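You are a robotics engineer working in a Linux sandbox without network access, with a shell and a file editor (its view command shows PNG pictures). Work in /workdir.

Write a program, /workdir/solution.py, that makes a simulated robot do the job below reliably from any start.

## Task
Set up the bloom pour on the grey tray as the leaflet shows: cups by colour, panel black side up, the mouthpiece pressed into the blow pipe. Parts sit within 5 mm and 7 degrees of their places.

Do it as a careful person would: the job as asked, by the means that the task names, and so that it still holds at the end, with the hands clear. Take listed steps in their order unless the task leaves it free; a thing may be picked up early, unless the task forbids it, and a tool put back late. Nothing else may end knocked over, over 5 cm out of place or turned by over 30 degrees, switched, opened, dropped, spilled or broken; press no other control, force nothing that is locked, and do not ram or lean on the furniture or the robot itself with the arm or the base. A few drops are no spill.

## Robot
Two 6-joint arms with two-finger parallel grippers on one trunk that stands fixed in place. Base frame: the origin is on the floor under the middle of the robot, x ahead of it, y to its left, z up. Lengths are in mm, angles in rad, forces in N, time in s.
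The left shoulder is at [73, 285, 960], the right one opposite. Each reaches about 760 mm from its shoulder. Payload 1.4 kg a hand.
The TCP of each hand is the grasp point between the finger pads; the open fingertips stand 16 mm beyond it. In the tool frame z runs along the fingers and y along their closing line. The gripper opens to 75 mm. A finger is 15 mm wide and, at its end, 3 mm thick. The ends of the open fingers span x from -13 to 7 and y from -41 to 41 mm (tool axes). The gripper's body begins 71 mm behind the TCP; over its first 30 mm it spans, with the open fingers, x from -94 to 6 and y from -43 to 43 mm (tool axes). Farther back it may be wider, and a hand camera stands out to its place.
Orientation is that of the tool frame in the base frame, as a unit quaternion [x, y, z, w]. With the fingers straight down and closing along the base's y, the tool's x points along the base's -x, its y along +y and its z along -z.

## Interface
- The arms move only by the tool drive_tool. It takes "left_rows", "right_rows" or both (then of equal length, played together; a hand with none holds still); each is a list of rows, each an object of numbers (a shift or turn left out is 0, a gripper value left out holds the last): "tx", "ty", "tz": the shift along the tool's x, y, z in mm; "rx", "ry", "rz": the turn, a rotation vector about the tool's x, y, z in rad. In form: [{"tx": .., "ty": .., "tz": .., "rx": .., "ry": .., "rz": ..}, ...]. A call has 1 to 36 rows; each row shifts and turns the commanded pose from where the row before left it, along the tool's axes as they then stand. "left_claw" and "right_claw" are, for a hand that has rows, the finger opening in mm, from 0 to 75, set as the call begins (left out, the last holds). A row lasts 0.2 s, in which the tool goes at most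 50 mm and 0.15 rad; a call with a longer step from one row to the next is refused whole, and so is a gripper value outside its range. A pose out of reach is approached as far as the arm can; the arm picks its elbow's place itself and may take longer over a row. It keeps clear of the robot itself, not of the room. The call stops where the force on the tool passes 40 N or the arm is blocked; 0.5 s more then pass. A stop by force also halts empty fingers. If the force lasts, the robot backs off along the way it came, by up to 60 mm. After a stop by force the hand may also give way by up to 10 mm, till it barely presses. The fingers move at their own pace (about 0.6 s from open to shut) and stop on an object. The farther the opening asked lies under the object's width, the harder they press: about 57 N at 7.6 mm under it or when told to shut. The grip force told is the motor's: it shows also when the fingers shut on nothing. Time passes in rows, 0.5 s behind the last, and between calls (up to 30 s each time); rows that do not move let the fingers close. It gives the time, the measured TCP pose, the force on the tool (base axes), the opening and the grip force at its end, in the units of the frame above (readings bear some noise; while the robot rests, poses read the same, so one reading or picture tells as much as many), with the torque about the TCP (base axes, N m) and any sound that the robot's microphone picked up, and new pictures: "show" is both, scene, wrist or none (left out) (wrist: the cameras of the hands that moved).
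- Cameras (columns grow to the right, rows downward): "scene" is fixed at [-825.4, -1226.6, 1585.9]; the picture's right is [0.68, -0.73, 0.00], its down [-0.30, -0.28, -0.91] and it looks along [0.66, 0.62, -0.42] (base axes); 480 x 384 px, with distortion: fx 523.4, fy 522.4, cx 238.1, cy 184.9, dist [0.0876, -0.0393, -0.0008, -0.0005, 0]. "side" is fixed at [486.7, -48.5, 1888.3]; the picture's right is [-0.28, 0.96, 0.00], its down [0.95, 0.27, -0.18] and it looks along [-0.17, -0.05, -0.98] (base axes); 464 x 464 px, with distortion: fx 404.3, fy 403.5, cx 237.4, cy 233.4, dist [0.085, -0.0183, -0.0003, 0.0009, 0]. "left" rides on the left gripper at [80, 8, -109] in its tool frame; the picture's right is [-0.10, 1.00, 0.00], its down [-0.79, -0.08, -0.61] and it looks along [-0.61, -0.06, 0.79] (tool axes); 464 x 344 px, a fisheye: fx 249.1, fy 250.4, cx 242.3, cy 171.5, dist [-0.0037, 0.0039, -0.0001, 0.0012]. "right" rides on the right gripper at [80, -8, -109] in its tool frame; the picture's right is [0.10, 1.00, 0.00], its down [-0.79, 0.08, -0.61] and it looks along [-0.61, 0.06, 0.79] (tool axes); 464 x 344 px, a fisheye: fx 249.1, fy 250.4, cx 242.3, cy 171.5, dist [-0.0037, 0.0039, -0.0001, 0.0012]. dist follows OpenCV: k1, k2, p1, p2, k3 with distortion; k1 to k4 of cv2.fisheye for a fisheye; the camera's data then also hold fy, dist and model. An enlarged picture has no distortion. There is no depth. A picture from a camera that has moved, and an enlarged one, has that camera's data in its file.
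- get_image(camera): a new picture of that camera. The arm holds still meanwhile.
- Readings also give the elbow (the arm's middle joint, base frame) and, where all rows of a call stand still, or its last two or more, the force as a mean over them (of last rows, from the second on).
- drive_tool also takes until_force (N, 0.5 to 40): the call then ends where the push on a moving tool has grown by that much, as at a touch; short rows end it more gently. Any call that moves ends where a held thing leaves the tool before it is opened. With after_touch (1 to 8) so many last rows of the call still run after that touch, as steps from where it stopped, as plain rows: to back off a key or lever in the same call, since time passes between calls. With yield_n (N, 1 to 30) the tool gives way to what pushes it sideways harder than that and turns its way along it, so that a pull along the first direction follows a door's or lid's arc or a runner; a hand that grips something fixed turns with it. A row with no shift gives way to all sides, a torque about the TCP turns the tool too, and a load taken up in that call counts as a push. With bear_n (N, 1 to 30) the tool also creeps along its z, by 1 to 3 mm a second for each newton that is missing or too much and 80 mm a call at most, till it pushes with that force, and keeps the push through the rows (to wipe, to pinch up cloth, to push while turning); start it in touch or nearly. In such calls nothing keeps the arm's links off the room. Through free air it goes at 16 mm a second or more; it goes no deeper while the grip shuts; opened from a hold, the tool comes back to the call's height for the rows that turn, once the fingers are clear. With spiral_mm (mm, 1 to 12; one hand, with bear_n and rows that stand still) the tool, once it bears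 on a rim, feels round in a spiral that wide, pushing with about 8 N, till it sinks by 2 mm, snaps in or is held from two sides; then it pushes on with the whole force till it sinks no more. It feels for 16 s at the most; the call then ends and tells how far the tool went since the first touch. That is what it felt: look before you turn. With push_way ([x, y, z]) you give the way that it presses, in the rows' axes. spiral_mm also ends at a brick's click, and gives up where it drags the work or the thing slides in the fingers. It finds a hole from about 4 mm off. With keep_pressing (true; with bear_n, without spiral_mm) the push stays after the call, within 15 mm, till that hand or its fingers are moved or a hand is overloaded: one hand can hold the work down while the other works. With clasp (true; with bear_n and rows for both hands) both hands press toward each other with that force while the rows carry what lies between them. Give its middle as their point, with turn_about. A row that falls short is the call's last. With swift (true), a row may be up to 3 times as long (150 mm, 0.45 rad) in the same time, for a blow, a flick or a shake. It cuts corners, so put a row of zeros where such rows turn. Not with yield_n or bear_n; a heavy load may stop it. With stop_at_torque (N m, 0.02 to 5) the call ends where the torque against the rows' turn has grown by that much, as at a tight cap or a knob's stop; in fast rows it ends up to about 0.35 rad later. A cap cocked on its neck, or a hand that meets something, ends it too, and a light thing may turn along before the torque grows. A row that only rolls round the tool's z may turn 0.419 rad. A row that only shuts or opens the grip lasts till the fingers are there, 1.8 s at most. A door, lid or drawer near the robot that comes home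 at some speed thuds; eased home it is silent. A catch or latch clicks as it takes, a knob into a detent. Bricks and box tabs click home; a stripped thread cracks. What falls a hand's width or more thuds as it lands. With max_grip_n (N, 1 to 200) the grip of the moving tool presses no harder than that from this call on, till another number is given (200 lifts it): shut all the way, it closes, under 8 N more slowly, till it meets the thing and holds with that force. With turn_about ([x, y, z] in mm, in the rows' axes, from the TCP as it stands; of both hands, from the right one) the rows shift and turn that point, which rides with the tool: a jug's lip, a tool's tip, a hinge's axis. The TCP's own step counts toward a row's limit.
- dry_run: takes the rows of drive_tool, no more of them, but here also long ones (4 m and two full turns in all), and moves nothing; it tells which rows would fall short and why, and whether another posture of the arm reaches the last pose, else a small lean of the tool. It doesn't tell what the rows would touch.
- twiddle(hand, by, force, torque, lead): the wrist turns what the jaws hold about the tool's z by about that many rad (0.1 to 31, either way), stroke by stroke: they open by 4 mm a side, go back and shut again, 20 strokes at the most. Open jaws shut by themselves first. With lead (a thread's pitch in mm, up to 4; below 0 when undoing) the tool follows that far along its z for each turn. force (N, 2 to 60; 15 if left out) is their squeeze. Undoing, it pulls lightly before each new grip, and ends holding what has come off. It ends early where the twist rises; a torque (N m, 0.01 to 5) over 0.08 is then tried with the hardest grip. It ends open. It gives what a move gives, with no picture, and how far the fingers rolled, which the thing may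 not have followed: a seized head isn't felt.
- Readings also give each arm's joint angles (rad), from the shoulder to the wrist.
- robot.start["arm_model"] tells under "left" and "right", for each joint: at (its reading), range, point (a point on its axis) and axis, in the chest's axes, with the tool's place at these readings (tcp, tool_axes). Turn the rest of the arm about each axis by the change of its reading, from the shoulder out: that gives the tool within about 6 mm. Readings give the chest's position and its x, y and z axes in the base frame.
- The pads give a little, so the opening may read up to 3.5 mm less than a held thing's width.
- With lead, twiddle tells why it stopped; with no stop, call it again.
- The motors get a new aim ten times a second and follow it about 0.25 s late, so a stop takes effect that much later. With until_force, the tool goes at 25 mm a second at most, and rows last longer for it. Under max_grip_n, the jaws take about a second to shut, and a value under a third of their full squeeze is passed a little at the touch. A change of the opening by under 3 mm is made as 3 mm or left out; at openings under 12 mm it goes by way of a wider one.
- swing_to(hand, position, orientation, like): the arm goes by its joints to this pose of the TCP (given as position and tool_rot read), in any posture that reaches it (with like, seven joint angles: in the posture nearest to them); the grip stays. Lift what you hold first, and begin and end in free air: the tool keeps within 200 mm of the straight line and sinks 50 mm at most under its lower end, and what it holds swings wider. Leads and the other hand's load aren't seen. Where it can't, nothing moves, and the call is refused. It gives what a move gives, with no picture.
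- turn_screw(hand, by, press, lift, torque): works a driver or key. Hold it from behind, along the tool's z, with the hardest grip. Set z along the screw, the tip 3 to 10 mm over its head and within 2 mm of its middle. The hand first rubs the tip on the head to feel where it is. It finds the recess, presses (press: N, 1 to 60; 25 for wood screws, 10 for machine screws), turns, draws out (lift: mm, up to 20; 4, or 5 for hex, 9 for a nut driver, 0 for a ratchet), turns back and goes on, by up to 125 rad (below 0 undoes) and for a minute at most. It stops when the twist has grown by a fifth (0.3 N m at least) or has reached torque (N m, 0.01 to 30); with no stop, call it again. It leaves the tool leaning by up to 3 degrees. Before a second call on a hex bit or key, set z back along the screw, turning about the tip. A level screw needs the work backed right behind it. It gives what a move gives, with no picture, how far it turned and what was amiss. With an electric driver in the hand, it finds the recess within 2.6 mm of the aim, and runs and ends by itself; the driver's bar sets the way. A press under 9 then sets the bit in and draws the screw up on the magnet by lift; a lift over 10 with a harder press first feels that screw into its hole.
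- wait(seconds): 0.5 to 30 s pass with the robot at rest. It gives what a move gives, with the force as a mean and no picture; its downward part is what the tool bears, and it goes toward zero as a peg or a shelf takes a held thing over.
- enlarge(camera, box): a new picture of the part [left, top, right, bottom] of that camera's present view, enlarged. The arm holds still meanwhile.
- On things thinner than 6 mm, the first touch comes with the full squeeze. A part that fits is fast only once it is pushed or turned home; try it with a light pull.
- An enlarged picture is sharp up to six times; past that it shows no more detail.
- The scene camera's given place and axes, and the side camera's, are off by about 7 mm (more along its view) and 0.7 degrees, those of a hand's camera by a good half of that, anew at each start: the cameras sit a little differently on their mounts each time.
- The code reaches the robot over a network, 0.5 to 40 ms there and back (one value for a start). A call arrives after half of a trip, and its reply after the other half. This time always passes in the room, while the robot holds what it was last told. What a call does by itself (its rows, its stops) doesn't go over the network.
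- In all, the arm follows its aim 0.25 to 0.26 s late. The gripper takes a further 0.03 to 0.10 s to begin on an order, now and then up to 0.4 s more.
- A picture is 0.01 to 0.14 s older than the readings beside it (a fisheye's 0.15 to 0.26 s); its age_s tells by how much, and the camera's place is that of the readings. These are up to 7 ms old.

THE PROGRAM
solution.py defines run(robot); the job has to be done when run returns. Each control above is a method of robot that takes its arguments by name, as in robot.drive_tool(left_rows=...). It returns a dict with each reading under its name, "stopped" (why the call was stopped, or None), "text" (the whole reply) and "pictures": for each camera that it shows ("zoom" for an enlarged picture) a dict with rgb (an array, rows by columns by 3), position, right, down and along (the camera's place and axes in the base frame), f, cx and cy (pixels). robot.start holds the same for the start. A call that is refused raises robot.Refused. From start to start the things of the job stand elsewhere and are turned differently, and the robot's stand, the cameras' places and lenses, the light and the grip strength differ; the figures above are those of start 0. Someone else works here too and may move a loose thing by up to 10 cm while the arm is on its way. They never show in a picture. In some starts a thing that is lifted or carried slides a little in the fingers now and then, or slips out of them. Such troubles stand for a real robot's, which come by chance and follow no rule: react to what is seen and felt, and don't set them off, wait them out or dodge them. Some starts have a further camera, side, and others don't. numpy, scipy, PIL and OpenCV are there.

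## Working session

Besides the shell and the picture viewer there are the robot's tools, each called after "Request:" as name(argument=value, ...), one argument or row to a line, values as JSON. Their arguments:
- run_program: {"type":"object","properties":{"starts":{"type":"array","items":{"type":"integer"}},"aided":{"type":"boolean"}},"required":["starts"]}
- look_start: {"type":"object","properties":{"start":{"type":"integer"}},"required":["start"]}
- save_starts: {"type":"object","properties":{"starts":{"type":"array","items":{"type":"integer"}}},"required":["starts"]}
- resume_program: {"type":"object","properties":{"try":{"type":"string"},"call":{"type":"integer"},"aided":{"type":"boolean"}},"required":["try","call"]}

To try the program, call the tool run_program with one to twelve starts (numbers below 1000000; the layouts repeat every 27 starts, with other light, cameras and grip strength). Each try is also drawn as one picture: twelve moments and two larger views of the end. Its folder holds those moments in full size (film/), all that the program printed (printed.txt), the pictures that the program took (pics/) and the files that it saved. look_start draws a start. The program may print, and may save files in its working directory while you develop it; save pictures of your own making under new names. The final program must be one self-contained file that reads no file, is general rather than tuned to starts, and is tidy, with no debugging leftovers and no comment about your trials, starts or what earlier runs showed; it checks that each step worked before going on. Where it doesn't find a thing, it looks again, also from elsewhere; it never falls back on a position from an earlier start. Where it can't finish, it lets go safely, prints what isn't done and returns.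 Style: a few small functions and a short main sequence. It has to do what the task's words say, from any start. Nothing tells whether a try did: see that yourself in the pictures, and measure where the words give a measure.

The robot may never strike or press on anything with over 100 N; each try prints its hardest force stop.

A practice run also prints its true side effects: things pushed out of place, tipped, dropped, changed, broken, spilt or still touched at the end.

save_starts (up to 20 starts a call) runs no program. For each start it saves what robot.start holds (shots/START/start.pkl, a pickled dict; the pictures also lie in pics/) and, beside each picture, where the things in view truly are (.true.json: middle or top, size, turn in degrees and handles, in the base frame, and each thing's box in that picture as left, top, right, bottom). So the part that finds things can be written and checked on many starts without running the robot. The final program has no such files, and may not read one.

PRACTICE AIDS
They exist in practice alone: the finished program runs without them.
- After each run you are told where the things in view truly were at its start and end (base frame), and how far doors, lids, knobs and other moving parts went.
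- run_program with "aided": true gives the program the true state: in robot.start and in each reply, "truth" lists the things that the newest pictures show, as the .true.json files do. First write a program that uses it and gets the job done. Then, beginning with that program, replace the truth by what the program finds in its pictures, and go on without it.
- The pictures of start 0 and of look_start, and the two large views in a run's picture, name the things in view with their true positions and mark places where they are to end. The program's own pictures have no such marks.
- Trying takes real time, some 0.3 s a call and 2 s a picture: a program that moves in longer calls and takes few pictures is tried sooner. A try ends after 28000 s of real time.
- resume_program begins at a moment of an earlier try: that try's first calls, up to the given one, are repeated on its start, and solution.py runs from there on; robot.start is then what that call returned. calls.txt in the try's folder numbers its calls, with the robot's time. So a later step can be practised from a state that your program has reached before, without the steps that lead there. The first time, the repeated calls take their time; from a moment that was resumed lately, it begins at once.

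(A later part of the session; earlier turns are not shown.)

```bash
cd /workdir && cat src/c_vision.py src/d_hand.py
```

```text
# ---------------------------------------------------------------- fitting outlines to pictures

FINE, WIDE = (3.0, 2.0, 1.2, 0.8, 0.5, 0.4), (8.0, 6.0, 4.0, 3.0, 2.0, 1.2, 0.8, 0.5)


class View:
    """A picture, its lens, the camera's pose, and in the camera's frame the robot's parts that screen it."""

    def __init__(self, picture, pose, screens=()):
        self.screens = screens
        self.rgb = picture["rgb"]
        self.images = {}
        self.focal = np.array([picture["f"], picture.get("fy", picture["f"])])
        self.middle = np.array([picture["cx"], picture["cy"]])
        self.fisheye = picture["dist"] if picture.get("model") == "fisheye" else None
        self.size = np.array(self.rgb.shape[1::-1])
        self.pose = pose

    def pixels(self, points):
        local = (points - self.pose[:3, 3]) @ self.pose[:3, :3]
        if self.fisheye is None:
            scale = 1 / np.maximum(local[..., 2], 1e-3)
        else:
            radius = np.hypot(local[..., 0], local[..., 1]) + 1e-9
            angle = np.arctan2(radius, local[..., 2])
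            scale = angle * np.polyval([*self.fisheye[::-1], 1], angle ** 2) / radius
        return local[..., :2] * scale[..., None] * self.focal + self.middle

    def scale(self, points):
        """Pixels for each mm at these points."""
        return self.focal[0] / np.median(np.linalg.norm(points - self.pose[:3, 3], axis=1))

    def holds(self, pixels, border=3):
        return ((pixels > border) & (pixels < self.size - 1 - border)).all(-1)

    def shows(self, points, border=3):
        screened = hidden(carry(inverse(self.pose), points), np.zeros(3), self.screens, 1.0)
        return self.holds(self.pixels(points), border) & ~screened

    def colours(self, pixels, blur=1.15):
        if blur not in self.images:
            self.images[blur] = cv2.GaussianBlur(self.rgb.astype(np.float32), (0, 0), 0.6 * blur)
        grid = np.clip(pixels, -9, 2000).astype(np.float32).reshape(-1, pixels.shape[-2], 2)
        parts = [cv2.remap(self.images[blur], grid[k:k + 30000], None, cv2.INTER_LINEAR, borderMode=cv2.BORDER_REPLICATE)
                 for k in range(0, len(grid), 30000)]
        return np.concatenate(parts).reshape(pixels.shape[:-1] + (3,))

    def trace(self, edges):
        """Pixels of edge points and the directions across the edges, pointing out of the thing."""
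        points = edges[..., POINT]
        pixels = self.pixels(points)
        along = unit(self.pixels(points + 0.1 * edges[..., ALONG]) - pixels)
        across = along[..., ::-1] * (1, -1)
        outward = self.pixels(points + 0.1 * edges[..., OUTWARD]) - pixels
        return pixels, across * np.where((across * outward).sum(-1, keepdims=True) < 0, -1, 1)

    def find_edges(self, edges, spread):
        """For each edge point: the offset (px) of the likeliest edge in the picture, and whether there is one."""
        pixels, across = self.trace(edges)
        reach = int(2.5 * spread) + 2
        offsets = np.arange(-reach, reach + 0.1, 0.5)
        line = pixels[:, None] + offsets[:, None] * across[:, None]
        beside = across[:, None, ::-1] * (1, -1)
        profile = sum(self.colours(line + k * beside) for k in (-1, 0, 1)) / 3
        step = contrast(profile[:, :-2] - profile[:, 2:], edges[:, None, TONE])
        low, mid, high = step[:, :-2], step[:, 1:-1], step[:, 2:]
        merit = np.where((mid >= low) & (mid > high) & (mid > FAINTEST_EDGE), mid, 0) ** 0.5
        merit = merit * np.exp(-0.5 * (offsets[2:-2] / spread) ** 2)
        best = (np.arange(len(edges)), merit.argmax(1))
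        fine = 0.25 * (low - high)[best] / np.minimum((low - 2 * mid + high)[best], -1e-6)
        found = merit[best] > 0
        return np.where(found, offsets[2:-2][best[1]] + fine, 0), found, across


FAINTEST_EDGE = 2.0


def contrast(difference, tone):
    """A colour step in the expected sense, or its plain size where no sense is expected."""
    return np.where(tone.any(-1), (difference * tone).sum(-1), np.linalg.norm(difference, axis=-1) / 1.7)


def hidden(points, eye, solids, margin):
    """Which points have one of the solids between them and the eye."""
    blocked = np.zeros(len(points), bool)
    balls = np.array([solid.ball for solid in solids]).reshape(-1, 4) - (*eye, -2)
    passing = (balls[:, :3] ** 2).sum(1) - (unit(points - eye) @ balls[:, :3].T) ** 2 < balls[:, 3] ** 2
    for solid, near in zip(solids, passing.T):
        if near.any():
            start = points[near] @ solid.planes[:, :3].T + solid.planes[:, 3] - margin
            slope = solid.planes @ np.r_[eye, 1] - margin - start
            cut = -start / np.where(np.abs(slope) < 1e-9, 1e-9, slope)
            enter, leave = np.where(slope < 0, cut, 0).max(1), np.where(slope >= 0, cut, 1).min(1)
            blocked[near] |= np.maximum(enter, 0) < leave
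    return blocked


def visible_edges(view, shape, pose, others):
    """The shape's edges that this view should show, in the shape's own frame."""
    eye = (inverse(pose) @ view.pose)[:3, 3]
    edges = shape.outline(eye)
    edges = edges[view.shows(carry(pose, edges[:, POINT]))]
    edges = edges[~hidden(edges[:, POINT], eye, shape.solids, -0.4)]
    return edges[~hidden(carry(pose, edges[:, POINT]), view.pose[:3, 3], others, 0.8)]


class Fit:
    """Moves a shape from a guessed pose until its outline lies on the edges in the views.

    `doubt` is the covariance of the guess in the shape's frame; `others` are solids that may hide it.
    The result holds the pose, the share of the outline that was seen, and what the edges tell.
    """

    def __init__(self, views, shape, guess, doubt, others=(), spreads=FINE, start=np.zeros(6)):
        self.pose, self.step = guess @ moved_by(start), start
        prior = np.linalg.inv(doubt)
        for count, spread in enumerate(spreads):
            if count % 2 == 0:
                outlines = [visible_edges(view, shape, self.pose, others) for view in views]
            rows = [self.measure(view, edges, guess, spread) for view, edges in zip(views, outlines) if len(edges)]
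            if not rows:
                self.expected = self.seen = self.share = 0
                return
            slopes, offsets, found, widths = (np.concatenate(part) for part in zip(*rows))
            offsets = offsets + slopes @ self.step
            for _ in range(4):
                trust = found / (1 + ((offsets - slopes @ self.step) / widths) ** 2) ** 2
                weighted = slopes.T * trust / (1 + 3 * widths ** 2)
                self.weight, self.pull = weighted @ slopes, weighted @ offsets
                self.step = np.linalg.solve(self.weight + prior, self.pull)
            self.pose = guess @ moved_by(self.step)
        self.expected, self.seen = len(trust), int((trust > 0.25).sum())
        self.share = self.seen / self.expected

    @property
    def good(self):
        return self.seen > 20 and self.share > 0.5

    def measure(self, view, edges, guess, spread):
        points = carry(self.pose, edges[:, POINT])
        width = max(1.0, spread * view.scale(points))
        offsets, found, across = view.find_edges(placed(edges, self.pose), width)
        nudged = guess @ moved_by(self.step + 1e-4 * np.eye(6))
        slopes = ((view.pixels(carry(nudged, edges[:, POINT])) - view.pixels(points)) * across).sum(-1).T / 1e-4
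        return slopes, offsets, found, np.full(len(edges), 0.7 * width)


def doubt(shifts, turns):
    """A covariance from standard deviations in mm and degrees."""
    return np.diag(np.r_[np.broadcast_to(shifts, 3), np.radians(np.broadcast_to(turns, 3))] ** 2)


def match_scores(view, edges, blur, offsets=np.zeros((1, 3))):
    """How well placed edges match the picture, summed over each set of edges or for each offset; `blur` in px."""
    across = blur * view.trace(edges)[1]
    pixels = view.pixels(edges[..., POINT] + offsets[:, None])
    step, drift = (contrast(view.colours(pixels - way, blur) - view.colours(pixels + way, blur), edges[..., TONE])
                   for way in (across, across[..., ::-1] * (1, -1)))
    return ((step - np.abs(drift)) / (np.hypot(step, drift) + 8) * view.holds(pixels)).sum(-1)


def pose_scores(views, shape, pose, steps, others, grain):
    """How well the shape matches at each step from the pose, judged with a blur of `grain` mm."""
    scores = np.zeros(len(steps))
    for view in views:
        edges = visible_edges(view, shape, pose, others)
        if len(edges):
            sparse = edges[::len(edges) // 90 + 1]
            blur = max(1.2, round(grain * view.scale(carry(pose, sparse[:, POINT]))))
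            scores += match_scores(view, placed(sparse, pose @ moved_by(steps)), blur) * len(edges) / len(sparse)
    return scores


def best_fit(views, shape, guess, spread, others):
    """A fit near the guess or, where that is poor, a clearly better one from the best of many poses farther off."""
    fits = [Fit(views, shape, guess, spread, others)]
    if fits[0].share < 0.7 and fits[0].expected > 20:
        steps = np.random.default_rng(0).multivariate_normal(np.zeros(6), 6 * spread, 2500)
        for start in steps[np.argsort(-pose_scores(views, shape, guess, steps, others, 2.5))[:3]]:
            fits.append(Fit(views, shape, guess, 6 * spread, others, start=start))
    return max(fits, key=lambda each: each.seen * each.share * (1.3 if each is fits[0] else 1))


def grid_offsets(half_x, half_y, step):
    x, y = np.meshgrid(np.arange(-half_x, half_x + 0.1, step), np.arange(-half_y, half_y + 0.1, step))
    return np.stack([x.ravel(), y.ravel(), 0 * x.ravel()], 1)


# ---------------------------------------------------------------- one arm with its gripper and camera

TRAY_GUESS = (390.0, 70.0, 729.0)
PLATFORM = Solid(box((-300, -430, 797), (162, 430, 859)))
BACKLASH = np.array([3.0, 1.0, 1.0, 1.5, 2.5, 2.7]) / 1000
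TRIM_SHARES = np.array([1.5, 1.0, 1.0, 10.0, 10.0, 3.0]) / 1000
STRIDES = np.cumsum([3, 4, 6] + [8] * 30)
ROW_KEYS = ("tx", "ty", "tz", "rx", "ry", "rz")

# What the arm's model may be off by: joint zeros, the shoulder's place and tilt, the gripper's seat,
# the lengths of the long links, and a small part of the joint angles that changes with every move.
ZEROS, PLACE, TILT, FLANGE, STRETCH, PLAY = (slice(*span) for span in itertools.pairwise((0, 6, 9, 11, 17, 19, 25)))
MODEL_DOUBT = np.r_[0.08, 0.03, 0.03, 0.045, 0.035, 0.035, 120, 160, 20, 0.008, 0.008,
                    2, 2, 3, 0.006, 0.006, 0.006, 3, 3, np.full(6, 0.002)]


def usual_leads(angles):
    """How far (rad) an aim has to lie below or above each joint to move it against friction, which grows with its load."""
    reach, level = np.hypot(*forward(angles)[:2, 3]) / 100, abs(np.sin(angles[1:4].sum()))
    return np.array([[-7, -5.7 * reach, -19, -11 - 8 * level, -13, -10], [7, 4.0 * reach, 13, 10 + 8 * level, 12, 10]]) / 1000


class Hand:
    """Moves the tool to true poses in the tray's frame, and learns the arm's errors from pictures."""

    def __init__(self, robot, side):
        self.robot, self.side = robot, side
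        self.sign = 1 if side == "left" else -1
        self.shoulder = np.add(robot.start["chest position"], (60, 300 * self.sign, 0))
        self.errors, self.covariance = np.zeros(len(MODEL_DOUBT)), np.diag(MODEL_DOUBT ** 2)
        self.reply = robot.start
        self.aim = self.angles = self.motor_angles()
        self.leads = usual_leads(self.angles)
        picture = robot.start["pictures"][side]
        camera = shift(picture["position"] - self.shoulder)
        camera[:3, :3] = Rotation.from_matrix(np.c_[picture["right"], picture["down"], picture["along"]]).as_matrix()
        self.mount = inverse(forward(self.angles)) @ camera
        self.lens = View(picture, camera, gripper_shape(75).at(inverse(self.mount)))
        self.held, self.hold = None, None

    def motor_angles(self):
        angles = np.delete(self.reply[f"{self.side}_joint angles"], 2) - (0, 0, 0, 0, np.pi / 2, 0)
        return angles * (-self.sign, 1, 1, 1, -self.sign, -self.sign)

    @property
    def gap(self):
        return self.reply[f"{self.side}_finger_gap"]

    @property
    def squeeze(self):
        return self.reply[f"{self.side}_grasp_force"]

    def grips(self, width):
        return abs(self.gap + 2 - width) < 6 and self.squeeze > 0.7

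    def root(self, errors):
        tilt = errors[..., TILT]
        return shift(self.shoulder - TRAY_GUESS + errors[..., PLACE]) @ turn(0, tilt[..., 0]) @ turn(1, tilt[..., 1])

    def pose_for(self, errors):
        flange = forward(self.angles + errors[..., ZEROS] + errors[..., PLAY], errors[..., STRETCH])
        return self.root(errors) @ flange @ moved_by(errors[..., FLANGE])

    @property
    def pose(self):
        return self.pose_for(self.errors)

    @property
    def camera(self):
        return self.pose @ self.mount

    def angles_for(self, poses):
        errors = self.errors
        flange = inverse(self.root(errors)) @ poses @ inverse(moved_by(errors[FLANGE]))
        return backward(flange, errors[STRETCH]) - errors[ZEROS] - errors[PLAY]

    def own(self, position, yaw, pitch):
        """A tool pose given from the shoulder, with y and yaw (degrees) counted away from the other arm."""
        mirrored = np.multiply(position, (1, self.sign, 1))
        return self.root(self.errors) @ shift(mirrored) @ pointing(*np.radians([yaw * self.sign, pitch]))

    @property
    def rest(self):
        return self.own((220, 0, 60), 0, 25)

    def balls(self, angles, gap):
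        """Centres and radii of balls that fill the lower arm and the gripper."""
        return arm_balls(self.root(self.errors), angles + self.errors[ZEROS], gap)

    def guard_room(self, angles, gap):
        """The room (mm) before the robot's own guard would keep the arm off its platform or its shoulder."""
        centres, radii = arm_balls(np.eye(4), angles, gap)
        margins = np.where((radii > 11) & (radii < 14), 15, 9)
        margins[-len(CAMERA_BALLS):] = 2
        platform = PLATFORM.distance(centres + self.shoulder) - margins
        shoulder = np.linalg.norm(centres - np.clip(centres, -100 * Z, 20 * Z), axis=2) - np.interp(centres[..., 2], (-65, -25), (45, 68))
        return (np.minimum(platform, shoulder) - radii).min(1)

    # -- moving

    def play(self, aims, **options):
        """Sends joint aims as rows, split where a row would be too long; returns why the robot stopped early, if it did."""
        for _ in range(3):
            steps = step_between(forward(np.array([self.aim, *aims[:-1]])), forward(np.array(aims)))
            counts = np.ceil(np.linalg.norm(steps.reshape(-1, 2, 3), axis=2) / (48, 0.14)).max(1).clip(1).astype(int)
            aims = np.vstack([np.linspace(a, b, n + 1)[1:] for a, b, n in zip([self.aim, *aims], aims, counts)])
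        for first in range(0, len(aims), 36):
            part = np.vstack([self.aim, aims[first:first + 36]])
            rows = [dict(zip(ROW_KEYS, step.tolist())) for step in step_between(forward(part[:-1]), forward(part[1:]))]
            self.reply = self.robot.drive_tool(**{f"{self.side}_rows": rows}, **options)
            self.follow_readings(part)
            if stopped := self.reply["stopped"] or ("out of reach" in self.reply["text"] and "out of reach"):
                self.aim = self.motor_angles()
                self.slacken()
                return stopped
        return None

    def slacken(self):
        """Makes the present pose the commanded one, whatever the robot has made of the command."""
        position, orientation, like = (self.reply[f"{self.side}_{name}"] for name in ("position", "tool_rot", "joint angles"))
        with contextlib.suppress(self.robot.Refused):
            angles = self.motor_angles()
            self.reply = self.robot.swing_to(hand=self.side, position=position, orientation=orientation, like=like)
            self.follow_readings(angles[None])

    def follow_readings(self, aims):
        """Takes in the new joint readings; a link trails its motor by the backlash."""
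        motors, before = self.motor_angles(), self.angles
        trailing = before
        for aim in aims:
            trailing = np.clip(trailing, aim - self.leads[1], aim - self.leads[0])
        way = np.sign(aims[-1] - trailing) * (np.abs(aims - aims[-1]).max(0) > 3 * self.leads[1])
        self.angles = np.clip(np.where(way, motors - way * BACKLASH, before), motors - BACKLASH, motors + BACKLASH)
        self.aim = aims[-1]
        kept = np.exp(-np.abs(self.angles - before).sum() / 0.3)
        scale = np.ones(len(self.errors))
        scale[PLAY] = kept
        self.errors, self.covariance = self.errors * scale, self.covariance * np.outer(scale, scale)
        self.covariance += np.diag((1 - scale ** 2) * MODEL_DOUBT ** 2)

    def move(self, *waypoints, pace=30.0, rests=3):
        """Goes along straight lines, `pace` mm a row, each joint's aim leading it by what its friction takes."""
        poses = []
        for a, b in itertools.pairwise([self.pose, *waypoints]):
            count = int(way_length(a, b) / pace) + 1
            poses.extend(between(a, b, np.arange(1, count + 1) / count))
        path = self.angles_for(np.array(poses))
        if joint_room(path).min() < min(-0.02, joint_room(self.angles) - 0.02):
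            raise NoWay(f"the {self.side} arm cannot reach")
        lead, aims = self.aim - self.angles, []
        for before, angles in itertools.pairwise([self.angles, *path]):
            self.leads = usual_leads(angles)
            lead = np.clip(lead + 8 * (angles - before), *self.leads)
            aims.append(np.clip(angles + lead, JOINT_LOW, JOINT_HIGH))
        stopped = self.play(aims + aims[-1:] * rests)
        self.leads *= 0.75
        self.learn_leads(path[-1], np.abs(self.aim - self.angles) > self.leads[1])
        return stopped

    def learn_leads(self, wanted, pushed):
        """What a pushed joint falls short or overshoots corrects its lead, up to twice the usual one."""
        side = (self.aim > self.angles).astype(int), np.arange(6)
        self.leads[side] = np.where(pushed, self.aim - wanted + 0.6 * (wanted - self.angles), self.leads[side])
        most = 2 * usual_leads(self.angles)
        self.leads = np.clip(self.leads, most * [[1], [0]], most * [[0], [1]])

    def nudge(self, angles, rows=1):
        """One short step of the joints that are off, spread over so many rows."""
        off = angles - self.angles
        pushed = np.abs(off) > 0.0012
        aim = np.where(pushed, angles + np.where(off > 0, self.leads[1], self.leads[0]), self.aim).clip(JOINT_LOW, JOINT_HIGH)
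        before, stopped = self.angles, self.play([*np.linspace(self.aim, aim, rows + 1)[1:], aim])
        stuck = pushed & (np.abs(self.angles - before) < 0.0005)
        self.leads += 0.002 * stuck * [-1 * (off < 0), off > 0]
        self.learn_leads(angles, pushed & (np.abs(off) > 0.004) | pushed & ~stuck)
        return stopped

    def trimmed(self, miss, point):
        """Joint angles that shift a point of the tool's frame a little, mostly by the wrist, whose steps are finest."""
        nudged = carry(forward(self.angles + self.errors[ZEROS] + 1e-5 * np.eye(7, 6)), [point])[:, 0]
        slopes = (nudged[:6] - nudged[6]).T / 1e-5
        gain = slopes.T * TRIM_SHARES[:, None] ** 2
        return self.angles + gain @ np.linalg.solve(slopes @ gain + np.diag([0.05, 0.05, 2]), miss)

    def close_in(self, goal, tolerance, point):
        angles = self.angles_for(goal)
        for _ in range(7):
            if self.nudge(angles):
                return False
            miss = (carry(goal, [point]) - carry(self.pose, [point]))[0]
            if np.linalg.norm(miss[:2]) < tolerance and abs(miss[2]) < tolerance + 1:
                return True
            fine = np.linalg.norm(miss[:2]) < 3 and abs(miss[2]) < tolerance + 1
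            angles = self.trimmed(miss, point) if fine else self.angles_for(goal)
        return np.linalg.norm(miss) < tolerance + 2

    def creep(self, goal, tolerance=3.0, point=np.zeros(3), on_the_way=3.0):
        """Goes straight in short steps, each held to the line by the readings; tells whether it got there.

        The tolerances (mm) are for a point of the tool's frame. What blocks the way feels only a few newtons.
        """
        start, length = self.pose, way_length(self.pose, goal)
        for gone in STRIDES[STRIDES < length - 1.5]:
            if not self.close_in(between(start, goal, gone / length), on_the_way, point):
                return False
        return self.close_in(goal, tolerance, point)

    def grip(self, opening, force=200):
        """Sets the fingers, with the arm's joints slack."""
        self.leads = 0.75 * usual_leads(self.angles)
        self.slacken()
        self.play([self.aim] * 3, max_grip_n=force, **{f"{self.side}_claw": float(opening)})

    # -- seeing

    def picture(self, around=None):
        """The camera's view; with points given, an enlargement of the part that shows them."""
        gripper = gripper_shape(self.gap).at(inverse(self.mount))
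        if around is None:
            return View(self.robot.get_image(camera=self.side)["pictures"][self.side], self.camera, gripper)
        self.lens.pose = self.camera
        pixels = self.lens.pixels(np.asarray(around))
        half = np.clip(np.ptp(pixels, axis=0).max() / 2 + 8, 39, 170)
        middle = np.clip((pixels.min(0) + pixels.max(0)) / 2, half, self.lens.size - half - 1)
        box = [int(round(edge)) for edge in (*(middle - half), *(middle + half))]
        return View(self.robot.enlarge(camera=self.side, box=box)["pictures"]["zoom"], self.camera, gripper)

    def find_fingers(self):
        """Measures where the camera sits on the gripper."""
        for around in (None, box((-15, -30, -10), (7, 30, 16))):
            view = self.picture(None if around is None else carry(self.pose, around))
            view.pose, view.screens = np.eye(4), ()
            fingers = Shape().add(gripper_shape(self.gap), inverse(self.mount))
            fit = Fit([view], fingers, np.eye(4), doubt(3, 0.3), (), (4, 4, 3, 2, 1.5, 1, 0.7, 0.5) if around is None else FINE[2:])
            self.mount = self.mount @ inverse(fit.pose)

    def sensitivity(self):
        """How the tray would seem to move for each error of the model."""
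        nudged = self.pose_for(self.errors + 1e-5 * np.eye(len(self.errors)))
        return step_between(np.eye(4), self.pose @ inverse(nudged)).T / 1e-5

    def learn(self, weight, pull, noise):
        """A Kalman update from what a fit tells about the tray's seeming pose."""
        slopes = self.sensitivity()
        gain = self.covariance @ slopes.T @ np.linalg.inv(np.eye(6) + weight @ (slopes @ self.covariance @ slopes.T + noise))
        self.errors = self.errors + gain @ pull
        self.covariance = self.covariance - gain @ weight @ slopes @ self.covariance
        self.covariance = (self.covariance + self.covariance.T) / 2

    def calibrate(self, views, landmarks, others, noise):
        """Corrects the model by landmarks in views just taken; `noise` is the doubt about their places."""
        slopes = self.sensitivity()
        for view in views:
            view.pose = self.camera
        fit = best_fit(views, landmarks, np.eye(4), slopes @ self.covariance @ slopes.T + noise, others)
        if fit.good:
            self.learn(fit.weight, fit.pull, noise + np.outer(fit.step, fit.step) * 0.01)
        return fit


FIT_NOISE = doubt(0.15, 0.04)
```

```bash
cd /workdir && cat src/e_bench.py src/g_plan.py
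```

```text
# ---------------------------------------------------------------- the parts and the ways to grasp them

ALL_ROUND = np.radians(np.arange(0, 360, 15))


def grasps_from_above(heights, steepest, yaws=ALL_ROUND):
    """Grasps as (tool in the thing's frame, cost); the fingers close on a level line."""
    return [(shift(height * Z) @ pointing(yaw, np.radians(pitch)), pitch / 10 + rank / 2)
            for rank, height in enumerate(heights) for pitch in range(0, steepest + 1, 10) for yaw in yaws]


def grasps_at_rim():
    """The panel by its faces, near either end, with the rim well short of the palm."""
    grasps, rim = [], spokes(120) * (75, 110, 1)
    for end, angle, skew, roll in itertools.product((90, 270), range(-30, 51, 10), range(-40, 31, 10), (-90, 90)):
        point = (62, 96, 0) * turn(2, np.radians(end + angle))[:3, 0]
        inward = np.arctan2(-point[1], -point[0]) + np.radians(skew)
        tool = shift(point + 3 * Z) @ pointing(inward, np.pi / 2) @ turn(2, np.radians(roll))
        x, _, z = carry(inverse(tool), rim).T
        if z[(x < 7) & (x > finger_back(z))].min() > -28 and z[(x < 8) & (x > -94)].min() > -42:
            grasps.append((tool, (abs(angle) + abs(skew)) / 20))
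    return grasps


def straight_postures(tools, place):
    """Postures as (tools where the fingers shut or open, tools where they come and go, cost)."""
    return [(tools, tools, 0)]


def wedged_postures(tools, place):
    """The fingers come in at the narrow top of a tapering thing."""
    return [(tools, raised(tools, 15), 0)]


def tipped_postures(tools, place):
    """The hand comes in steeply, and its lower finger tips the panel over the far edge of what it lies on."""
    ahead = turn(2, np.arctan2(tools[:, 1, 2], tools[:, 0, 2]))
    hinge, rim = ahead @ shift((42 if place is None else 80) * X), shift(tools[:, :3, 3]) @ ahead @ shift(-20 * X)
    return [(hinge @ turn(1, np.radians(tip)) @ inverse(hinge) @ tools,
             rim @ shift(-10 * Z) @ turn(1, np.radians(tip + steeper)) @ shift(37.5 * Z) @ inverse(rim) @ tools, tip / 4)
            for tip, steeper in ((8, 4), (12, 10), (15, 4), (15, 11), (18, 4), (18, 10), (21, 4), (21, 11))]


def slanted_postures(tools, place):
    """A slot leaves a stick a little play, which can be spent on reach."""
    slants = [] if place is None else itertools.product((-0.04, 0.04), (-0.06, 0.06))
    poses = [shift(25 * Z) @ turn(0, tilt) @ turn(2, twist) @ shift(-25 * Z) @ tools for tilt, twist in slants]
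    return [(tools, tools, 0)] + [(pose, pose, 3) for pose in poses]


@dataclass(eq=False)
class Kind:
    """`lift` frees it from its holder, `back` frees the fingers from it, `spins` counts its equal turns."""
    name: str
    count: int
    shape: Shape
    grasps: list
    width: float
    opening: float
    release: float
    force: float
    lift: float
    back: float
    spins: int
    holder: Shape = None
    postures: object = straight_postures

    def __post_init__(self):
        self.tools, self.costs = (np.array(column) for column in zip(*self.grasps))
        self.corners = np.vstack([solid.corners for solid in self.shape.solids])
        self.skin = np.vstack([self.shape.outline(eye)[::6, POINT] for eye in 900 * (np.eye(3) + 0.1)])
        self.wobble = 2.5 if self.holder and self.postures is not tipped_postures else 0.3


def round_holder(radius, top):
    return Shape().body(lathe((radius, 0), (radius, top)), ANY)


CUP = Kind("cup", 5, cup_shape(), grasps_from_above([44, 52], 50), 50, 68, 62, 20, 35, 45, 2)
BOTTLE = Kind("bottle", 1, bottle_shape(), grasps_from_above([42], 50), 28, 56, 46, 15, 35, 60, 8)
POT = Kind("pot", 3, pot_shape(), grasps_from_above([53], 40), 65.5, 75, 75, 1.9, 35, 35, 8, None, wedged_postures)
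PANEL = Kind("panel", 1, panel_shape(), grasps_at_rim(), 6, 75, 75, 200, 35, 45, 2,
             Shape().body(box((-50, -45, -55), (50, 45, 0))), tipped_postures)
STICK = Kind("stick", 5, stick_shape(), grasps_from_above([100, 88, 110, 119], 70, (0, np.pi)), 2, 22, 16, 200, 45, 70, 2,
             Shape().body(box((-19, -13, 0), (19, 13, 30)), ANY), slanted_postures)
PIPE = Kind("pipe", 1, pipe_shape(), grasps_from_above([137], 60), 23, 44, 38, 15, 52, 45, 8, round_holder(15, 36))
MOUTHPIECE = Kind("mouthpiece", 1, mouthpiece_shape(), grasps_from_above([62], 60), 11.6, 32, 26, 200, 47, 55, 8,
                  round_holder(13.7, 31))
KINDS = (POT, CUP, BOTTLE, PANEL, PIPE, STICK, MOUTHPIECE)


class Thing:
    def __init__(self, kind, pose):
        self.kind, self.shape, self.paint, self.place = kind, kind.shape, None, None
        self.steady, self.shunned = True, np.zeros((2, len(kind.tools)))
        self.put(pose)

    def put(self, pose):
        self.pose, self.solids = pose, self.shape.at(pose)

    def __str__(self):
        return f"{self.paint} {self.kind.name}" if self.paint else self.kind.name


@dataclass(eq=False)
class Place:
    """Where a thing is to rest, on the tray or in a `base`; it goes `depth` deep into what holds it."""
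    offset: np.ndarray
    depth: float = 0.0
    tolerance: float = 1.5
    base: Thing = None
    paint: str = None

    @property
    def pose(self):
        return self.offset if self.base is None else self.base.pose @ self.offset


# ---------------------------------------------------------------- the bench, and free ways over it

BOARD = np.array([175.0, 415.0, 0.0])
AMPLE, TIGHT = 16.0, 3.0


def ground_height(points):
    return np.where((np.abs(points[:, :2]) < (150, 165)).all(1), FLOOR, 0)


def surroundings():
    """The board, the side wall, the post, the leaflet with the shelf behind it, and the cloths."""
    boxes = [((-200, -900, -60), (600, 900, 0)), ((-600, 440, -60), (600, 600, 900)), ((50, -500, 0), (100, -451, 900)),
             ((210, 215, 0), (500, 440, 95)), ((265, -500, 0), (500, -200, 95))]
    leaflet = [(x, y, z) for x, z in ((212, 0), (212, 10), (420, 370), (600, 370), (600, 0)) for y in (-215, 215)]
    return [Solid(box(*corners)) for corners in boxes] + [Solid(np.array(leaflet, float))]


class Bench:
    """What is known of the things and obstacles, and the two hands that work among them."""

    def __init__(self, hands):
        self.hands, self.things = hands, []
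        self.marks, raised_parts = tray_shape()
        self.fixtures, self.room = list(raised_parts.solids), surroundings()
        self.holders, self.stick_holders = [], []
        self.unexplored = [Solid(box(-BOARD, BOARD + 140 * Z))]
        self.random = np.random.default_rng(0)

    def add(self, thing):
        self.things.append(thing)
        if thing.kind.holder:
            self.holders += thing.kind.holder.at(thing.pose)
        if thing.kind is STICK:
            self.stick_holders.append(thing.pose)

    def follow_loads(self):
        for hand in self.hands:
            if hand.held:
                hand.held.put(hand.pose @ hand.hold)

    def all(self, kind):
        return [thing for thing in self.things if thing.kind is kind]

    def other(self, hand):
        return next(each for each in self.hands if each is not hand)

    def solids(self, *without):
        things = [thing for thing in self.things if thing not in without]
        return [solid for thing in things for solid in thing.solids] + self.holders

    def robot_parts(self, hand):
        """The other arm and the platform that carries both."""
        other = self.other(hand)
        centres, radii = other.balls(other.angles, other.gap)
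        other_arm = Solid((centres[:, None] + (radii[:, None, None] + 15) * np.vstack([np.eye(3), -np.eye(3)])).reshape(-1, 3))
        return [other_arm, PLATFORM.at(hand.root(hand.errors) @ shift(-hand.shoulder))]

    def obstacles(self, hand, *without):
        return self.solids(*without) + self.fixtures + self.room + self.unexplored + self.robot_parts(hand)

    def slack(self, hand, poses, gap, obstacles, load=None):
        """The room (mm) that each tool pose leaves to obstacles and to the limits of the joints."""
        angles = hand.angles_for(poses)
        slack = np.minimum(AMPLE, 70 * joint_room(angles))
        reachable = slack > -TIGHT
        if not reachable.any():
            return slack
        centres, radii = hand.balls(angles[reachable], gap)
        radii = radii + np.clip(radii - 8, 0, 3)
        if load is not None:
            centres, radii = np.hstack([centres, carry(poses[reachable], load)]), np.r_[radii, np.zeros(len(load))]
        free = np.full(centres.shape[:2], AMPLE)
        low, high = centres - (radii + AMPLE)[:, None], centres + (radii + AMPLE)[:, None]
        lowest, highest = low.min(1), high.max(1)
        for solid in obstacles:
            rows = np.flatnonzero(((lowest < solid.high) & (highest > solid.low)).all(1))
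            if len(rows):
                row, ball = np.nonzero(((low[rows] < solid.high) & (high[rows] > solid.low)).all(2))
                near = rows[row], ball
                free[near] = np.minimum(free[near], solid.distance(centres[near]) - radii[ball])
        slack[reachable] = np.minimum.reduce([slack[reachable], hand.guard_room(angles[reachable], gap), free.min(1)])
        return slack

    def stations(self, hand, ends):
        """Poses that a way between two ends may pass through, none tilted otherwise than the ends."""
        poses = [raised(end, height) for end in ends for height in (30, 70, 120)]
        root, swings = hand.root(hand.errors), hand.angles_for(ends)[:, 0]
        for k in range(80):
            end, swing = ends[k % 2], self.random.uniform(swings.min() - 0.2, swings.max() + 0.2)
            far = turn(2, swing - swings[k % 2] + self.random.normal(0, 0.7)) @ end
            far[:3, 3] = (root @ turn(2, swing) @ shift((self.random.uniform(220, 560), 0, self.random.uniform(-110, 60))))[:3, 3]
            near = turn(2, self.random.normal(0, 0.25)) @ end
            near[:3, 3] = 0.9 * end[:3, 3] + 0.1 * root[:3, 3] + self.random.normal((0, 0, 20), 30)
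            poses += [far, near]
        return np.array(poses)

    def route(self, hand, start, goal, gap, thing=None, hold=None):
        """The shortest way found through stations, with a thing in the hand or none; legs are checked as needed."""
        load = None if thing is None else carry(hold, thing.kind.skin)
        obstacles, ends = self.obstacles(hand, thing), np.array([start, goal])
        at_ends = self.slack(hand, ends, gap, obstacles, load)

        def free(poses):
            away = np.linalg.norm(poses[:, None, :3, 3] - ends[:, :3, 3], axis=2)
            wanted = np.minimum((at_ends + 0.1 * away).min(1), AMPLE - 2) - 1
            return self.slack(hand, poses, gap, obstacles, load) >= wanted

        def passable(a, b):
            poses = between(nodes[a], nodes[b], np.linspace(0, 1, int(lengths[a, b] / 14) + 2))
            return np.abs(np.diff(hand.angles_for(poses), axis=0)).max() < 0.4 and free(poses).all()

        stations = self.stations(hand, ends)
        nodes = np.vstack([ends, stations[free(stations)][:50]])
        steps = step_between(nodes[:, None], nodes[None])
        lengths = np.linalg.norm(steps[..., :3], axis=2) + 150 * np.linalg.norm(steps[..., 3:], axis=2) + 20
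        checked = set()
        while (before := dijkstra(lengths, indices=0, return_predecessors=True)[1])[1] >= 0:
            way = [1]
            while way[0]:
                way.insert(0, before[way[0]])
            blocked = next((leg for leg in itertools.pairwise(way) if leg not in checked and not (checked.add(leg) or passable(*leg))), None)
            if blocked is None:
                return nodes[way[1:]]
            lengths[blocked] = lengths[blocked[::-1]] = np.inf
        raise NoWay(f"the {hand.side} arm finds no free way")

    def travel(self, hand, goal, **options):
        stopped = hand.move(*self.route(hand, hand.pose, goal, hand.gap, hand.held, hand.hold), **options)
        if stopped:
            raise (NoWay if stopped == "out of reach" else Trouble)(f"the {hand.side} arm was stopped: {stopped}")

    def park(self, hand):
        if np.linalg.norm(hand.pose[:3, 3] - hand.rest[:3, 3]) > 25:
            self.travel(hand, hand.rest, rests=0)
# ---------------------------------------------------------------- choosing hands and grasps

HOVER = 16.0
EASY, SECOND_LEG = 22.0, 6.0


@dataclass
class Stances:
    """For each grasp of a kind, relative to the resting thing: where the fingers shut or open, and where they pass."""
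    costs: np.ndarray
    tools: np.ndarray
    entries: np.ndarray


def stances(bench, hand, thing, rest, place, spins, gap, height):
    """The best posture at a thing resting there, for each grasp; the cost is infinite where room lacks."""
    kind = thing.kind
    variants = [(spin @ tools, spin @ entries, cost) for spin in turn(2, np.arange(spins) * 2 * np.pi / spins)
                for tools, entries, cost in kind.postures(kind.tools, place)]
    tools, entries, extra = (np.array(column) for column in zip(*variants))
    obstacles, slack = bench.obstacles(hand, thing), np.full(tools.shape[:2], AMPLE)
    passing = [rest @ entries @ shift(-share * kind.back * Z) for share in (1, 0.5, 0)]
    for poses in [rest @ tools, raised(rest @ tools, height), raised(rest @ tools, height / 2), *passing]:
        left = slack >= TIGHT
        slack[left] = np.minimum(slack[left], bench.slack(hand, poses[left], gap, obstacles))
    costs = np.where(slack >= TIGHT, 60 / (np.abs(slack) + 2), np.inf) + extra[:, None]
    costs += 0.5 * np.abs(hand.angles_for(rest @ tools)[..., 5])
    best = costs.argmin(0), np.arange(len(kind.tools))
    return Stances(costs[best], tools[best], entries[best])


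def taking(bench, thing, place=None):
    """Both hands' stances for taking the thing from where it is, or from a place."""
    rest, kind = thing.pose if place is None else place.pose, thing.kind
    return {hand: stances(bench, hand, thing, rest, place or thing.place, 1, kind.opening, kind.lift) for hand in bench.hands}


def leaving(bench, thing, place):
    kind = thing.kind
    return {hand: stances(bench, hand, thing, place.pose, place, kind.spins, kind.release, place.depth + HOVER)
            for hand in bench.hands}


class Leg:
    """One hand takes a thing from a resting pose and brings it to a place, by the best grasp not ruled out."""

    def __init__(self, thing, rest, place, starts, ends):
        self.thing, self.rest, self.place, self.starts, self.ends = thing, rest, place, starts, ends
        self.costs = np.array([starts[hand].costs + ends[hand].costs + thing.kind.costs for hand in starts]) + thing.shunned
        self.select()

    def select(self):
        side, grasp = self.choice = np.unravel_index(self.costs.argmin(), self.costs.shape)
        self.cost, self.hand, self.grasp = self.costs.min(), list(self.starts)[side], self.thing.kind.tools[grasp]
        start, end = self.starts[self.hand], self.ends[self.hand]
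        self.take, self.come, self.leave, self.go = (poses[grasp] for poses in (start.tools, start.entries, end.tools, end.entries))

    def undone(self):
        """The leg that puts the thing back where it was taken."""
        leg = copy.copy(self)
        leg.place, leg.leave, leg.go = Place(self.rest, self.thing.kind.lift - HOVER, 1.0), self.take, self.come
        return leg

    def has_route(self, bench):
        kind = self.thing.kind
        lifted, above = raised(self.rest @ self.take, kind.lift), raised(self.place.pose @ self.leave, self.place.depth + HOVER)
        try:
            bench.route(self.hand, lifted, above, kind.width, self.thing, inverse(self.grasp))
            return True
        except NoWay:
            self.costs[self.choice] = np.inf
            self.select()
            return False


def total(legs):
    return sum(leg.cost + SECOND_LEG for leg in legs) - SECOND_LEG


def stops(bench, thing, place):
    """Places where the thing may be put down on its way, to be taken anew."""
    if thing.kind is STICK:
        taken = [stick.pose[:3, 3] for stick in bench.all(STICK)]
        return [Place(pose, 30, 0.4) for pose in bench.stick_holders if np.linalg.norm(taken - pose[:3, 3], axis=1).min() > 15]
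    if thing.kind is PANEL:
        return [Place(place.pose @ shift((x, 0, 0)) @ turn(2, yaw)) for x in (0, 30) for yaw in (-0.3, 0.0, 0.4)]
    spots = grid_offsets(140, 375, 25)
    spots[:, 2] = ground_height(spots)
    room = np.min([solid.distance(spots + 6 * Z) for solid in bench.solids(thing) + bench.fixtures], 0)
    spots = bench.random.permutation(spots[room > np.abs(thing.kind.corners[:, :2]).max() + 8])
    return [] if thing.kind.holder else [Place(shift(spot) @ turn(2, bench.random.uniform(0, np.pi))) for spot in spots[:24]]


def choose(bench, pairs):
    """The easiest way, as one or two legs, to bring one of the things to its place."""
    starts = {thing: taking(bench, thing) for thing in dict(pairs)}
    ends = {pair: leaving(bench, *pair) for pair in pairs}
    ways = [[Leg(thing, thing.pose, place, starts[thing], ends[thing, place])] for thing, place in pairs]
    detours = ([Leg(thing, thing.pose, stop, starts[thing], leaving(bench, thing, stop)),
                Leg(thing, stop.pose, place, taking(bench, thing, stop), ends[thing, place])]
               for thing, place in pairs for stop in stops(bench, thing, place))
    for _ in range(30):
        if min(map(total, ways)) > EASY:
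            ways.extend(detours)
        way = min(ways, key=total)
        if np.isinf(total(way)):
            break
        if all(leg.has_route(bench) for leg in way):
            return way
    raise Trouble(f"no way to bring the {pairs[0][0]} to its place")
```

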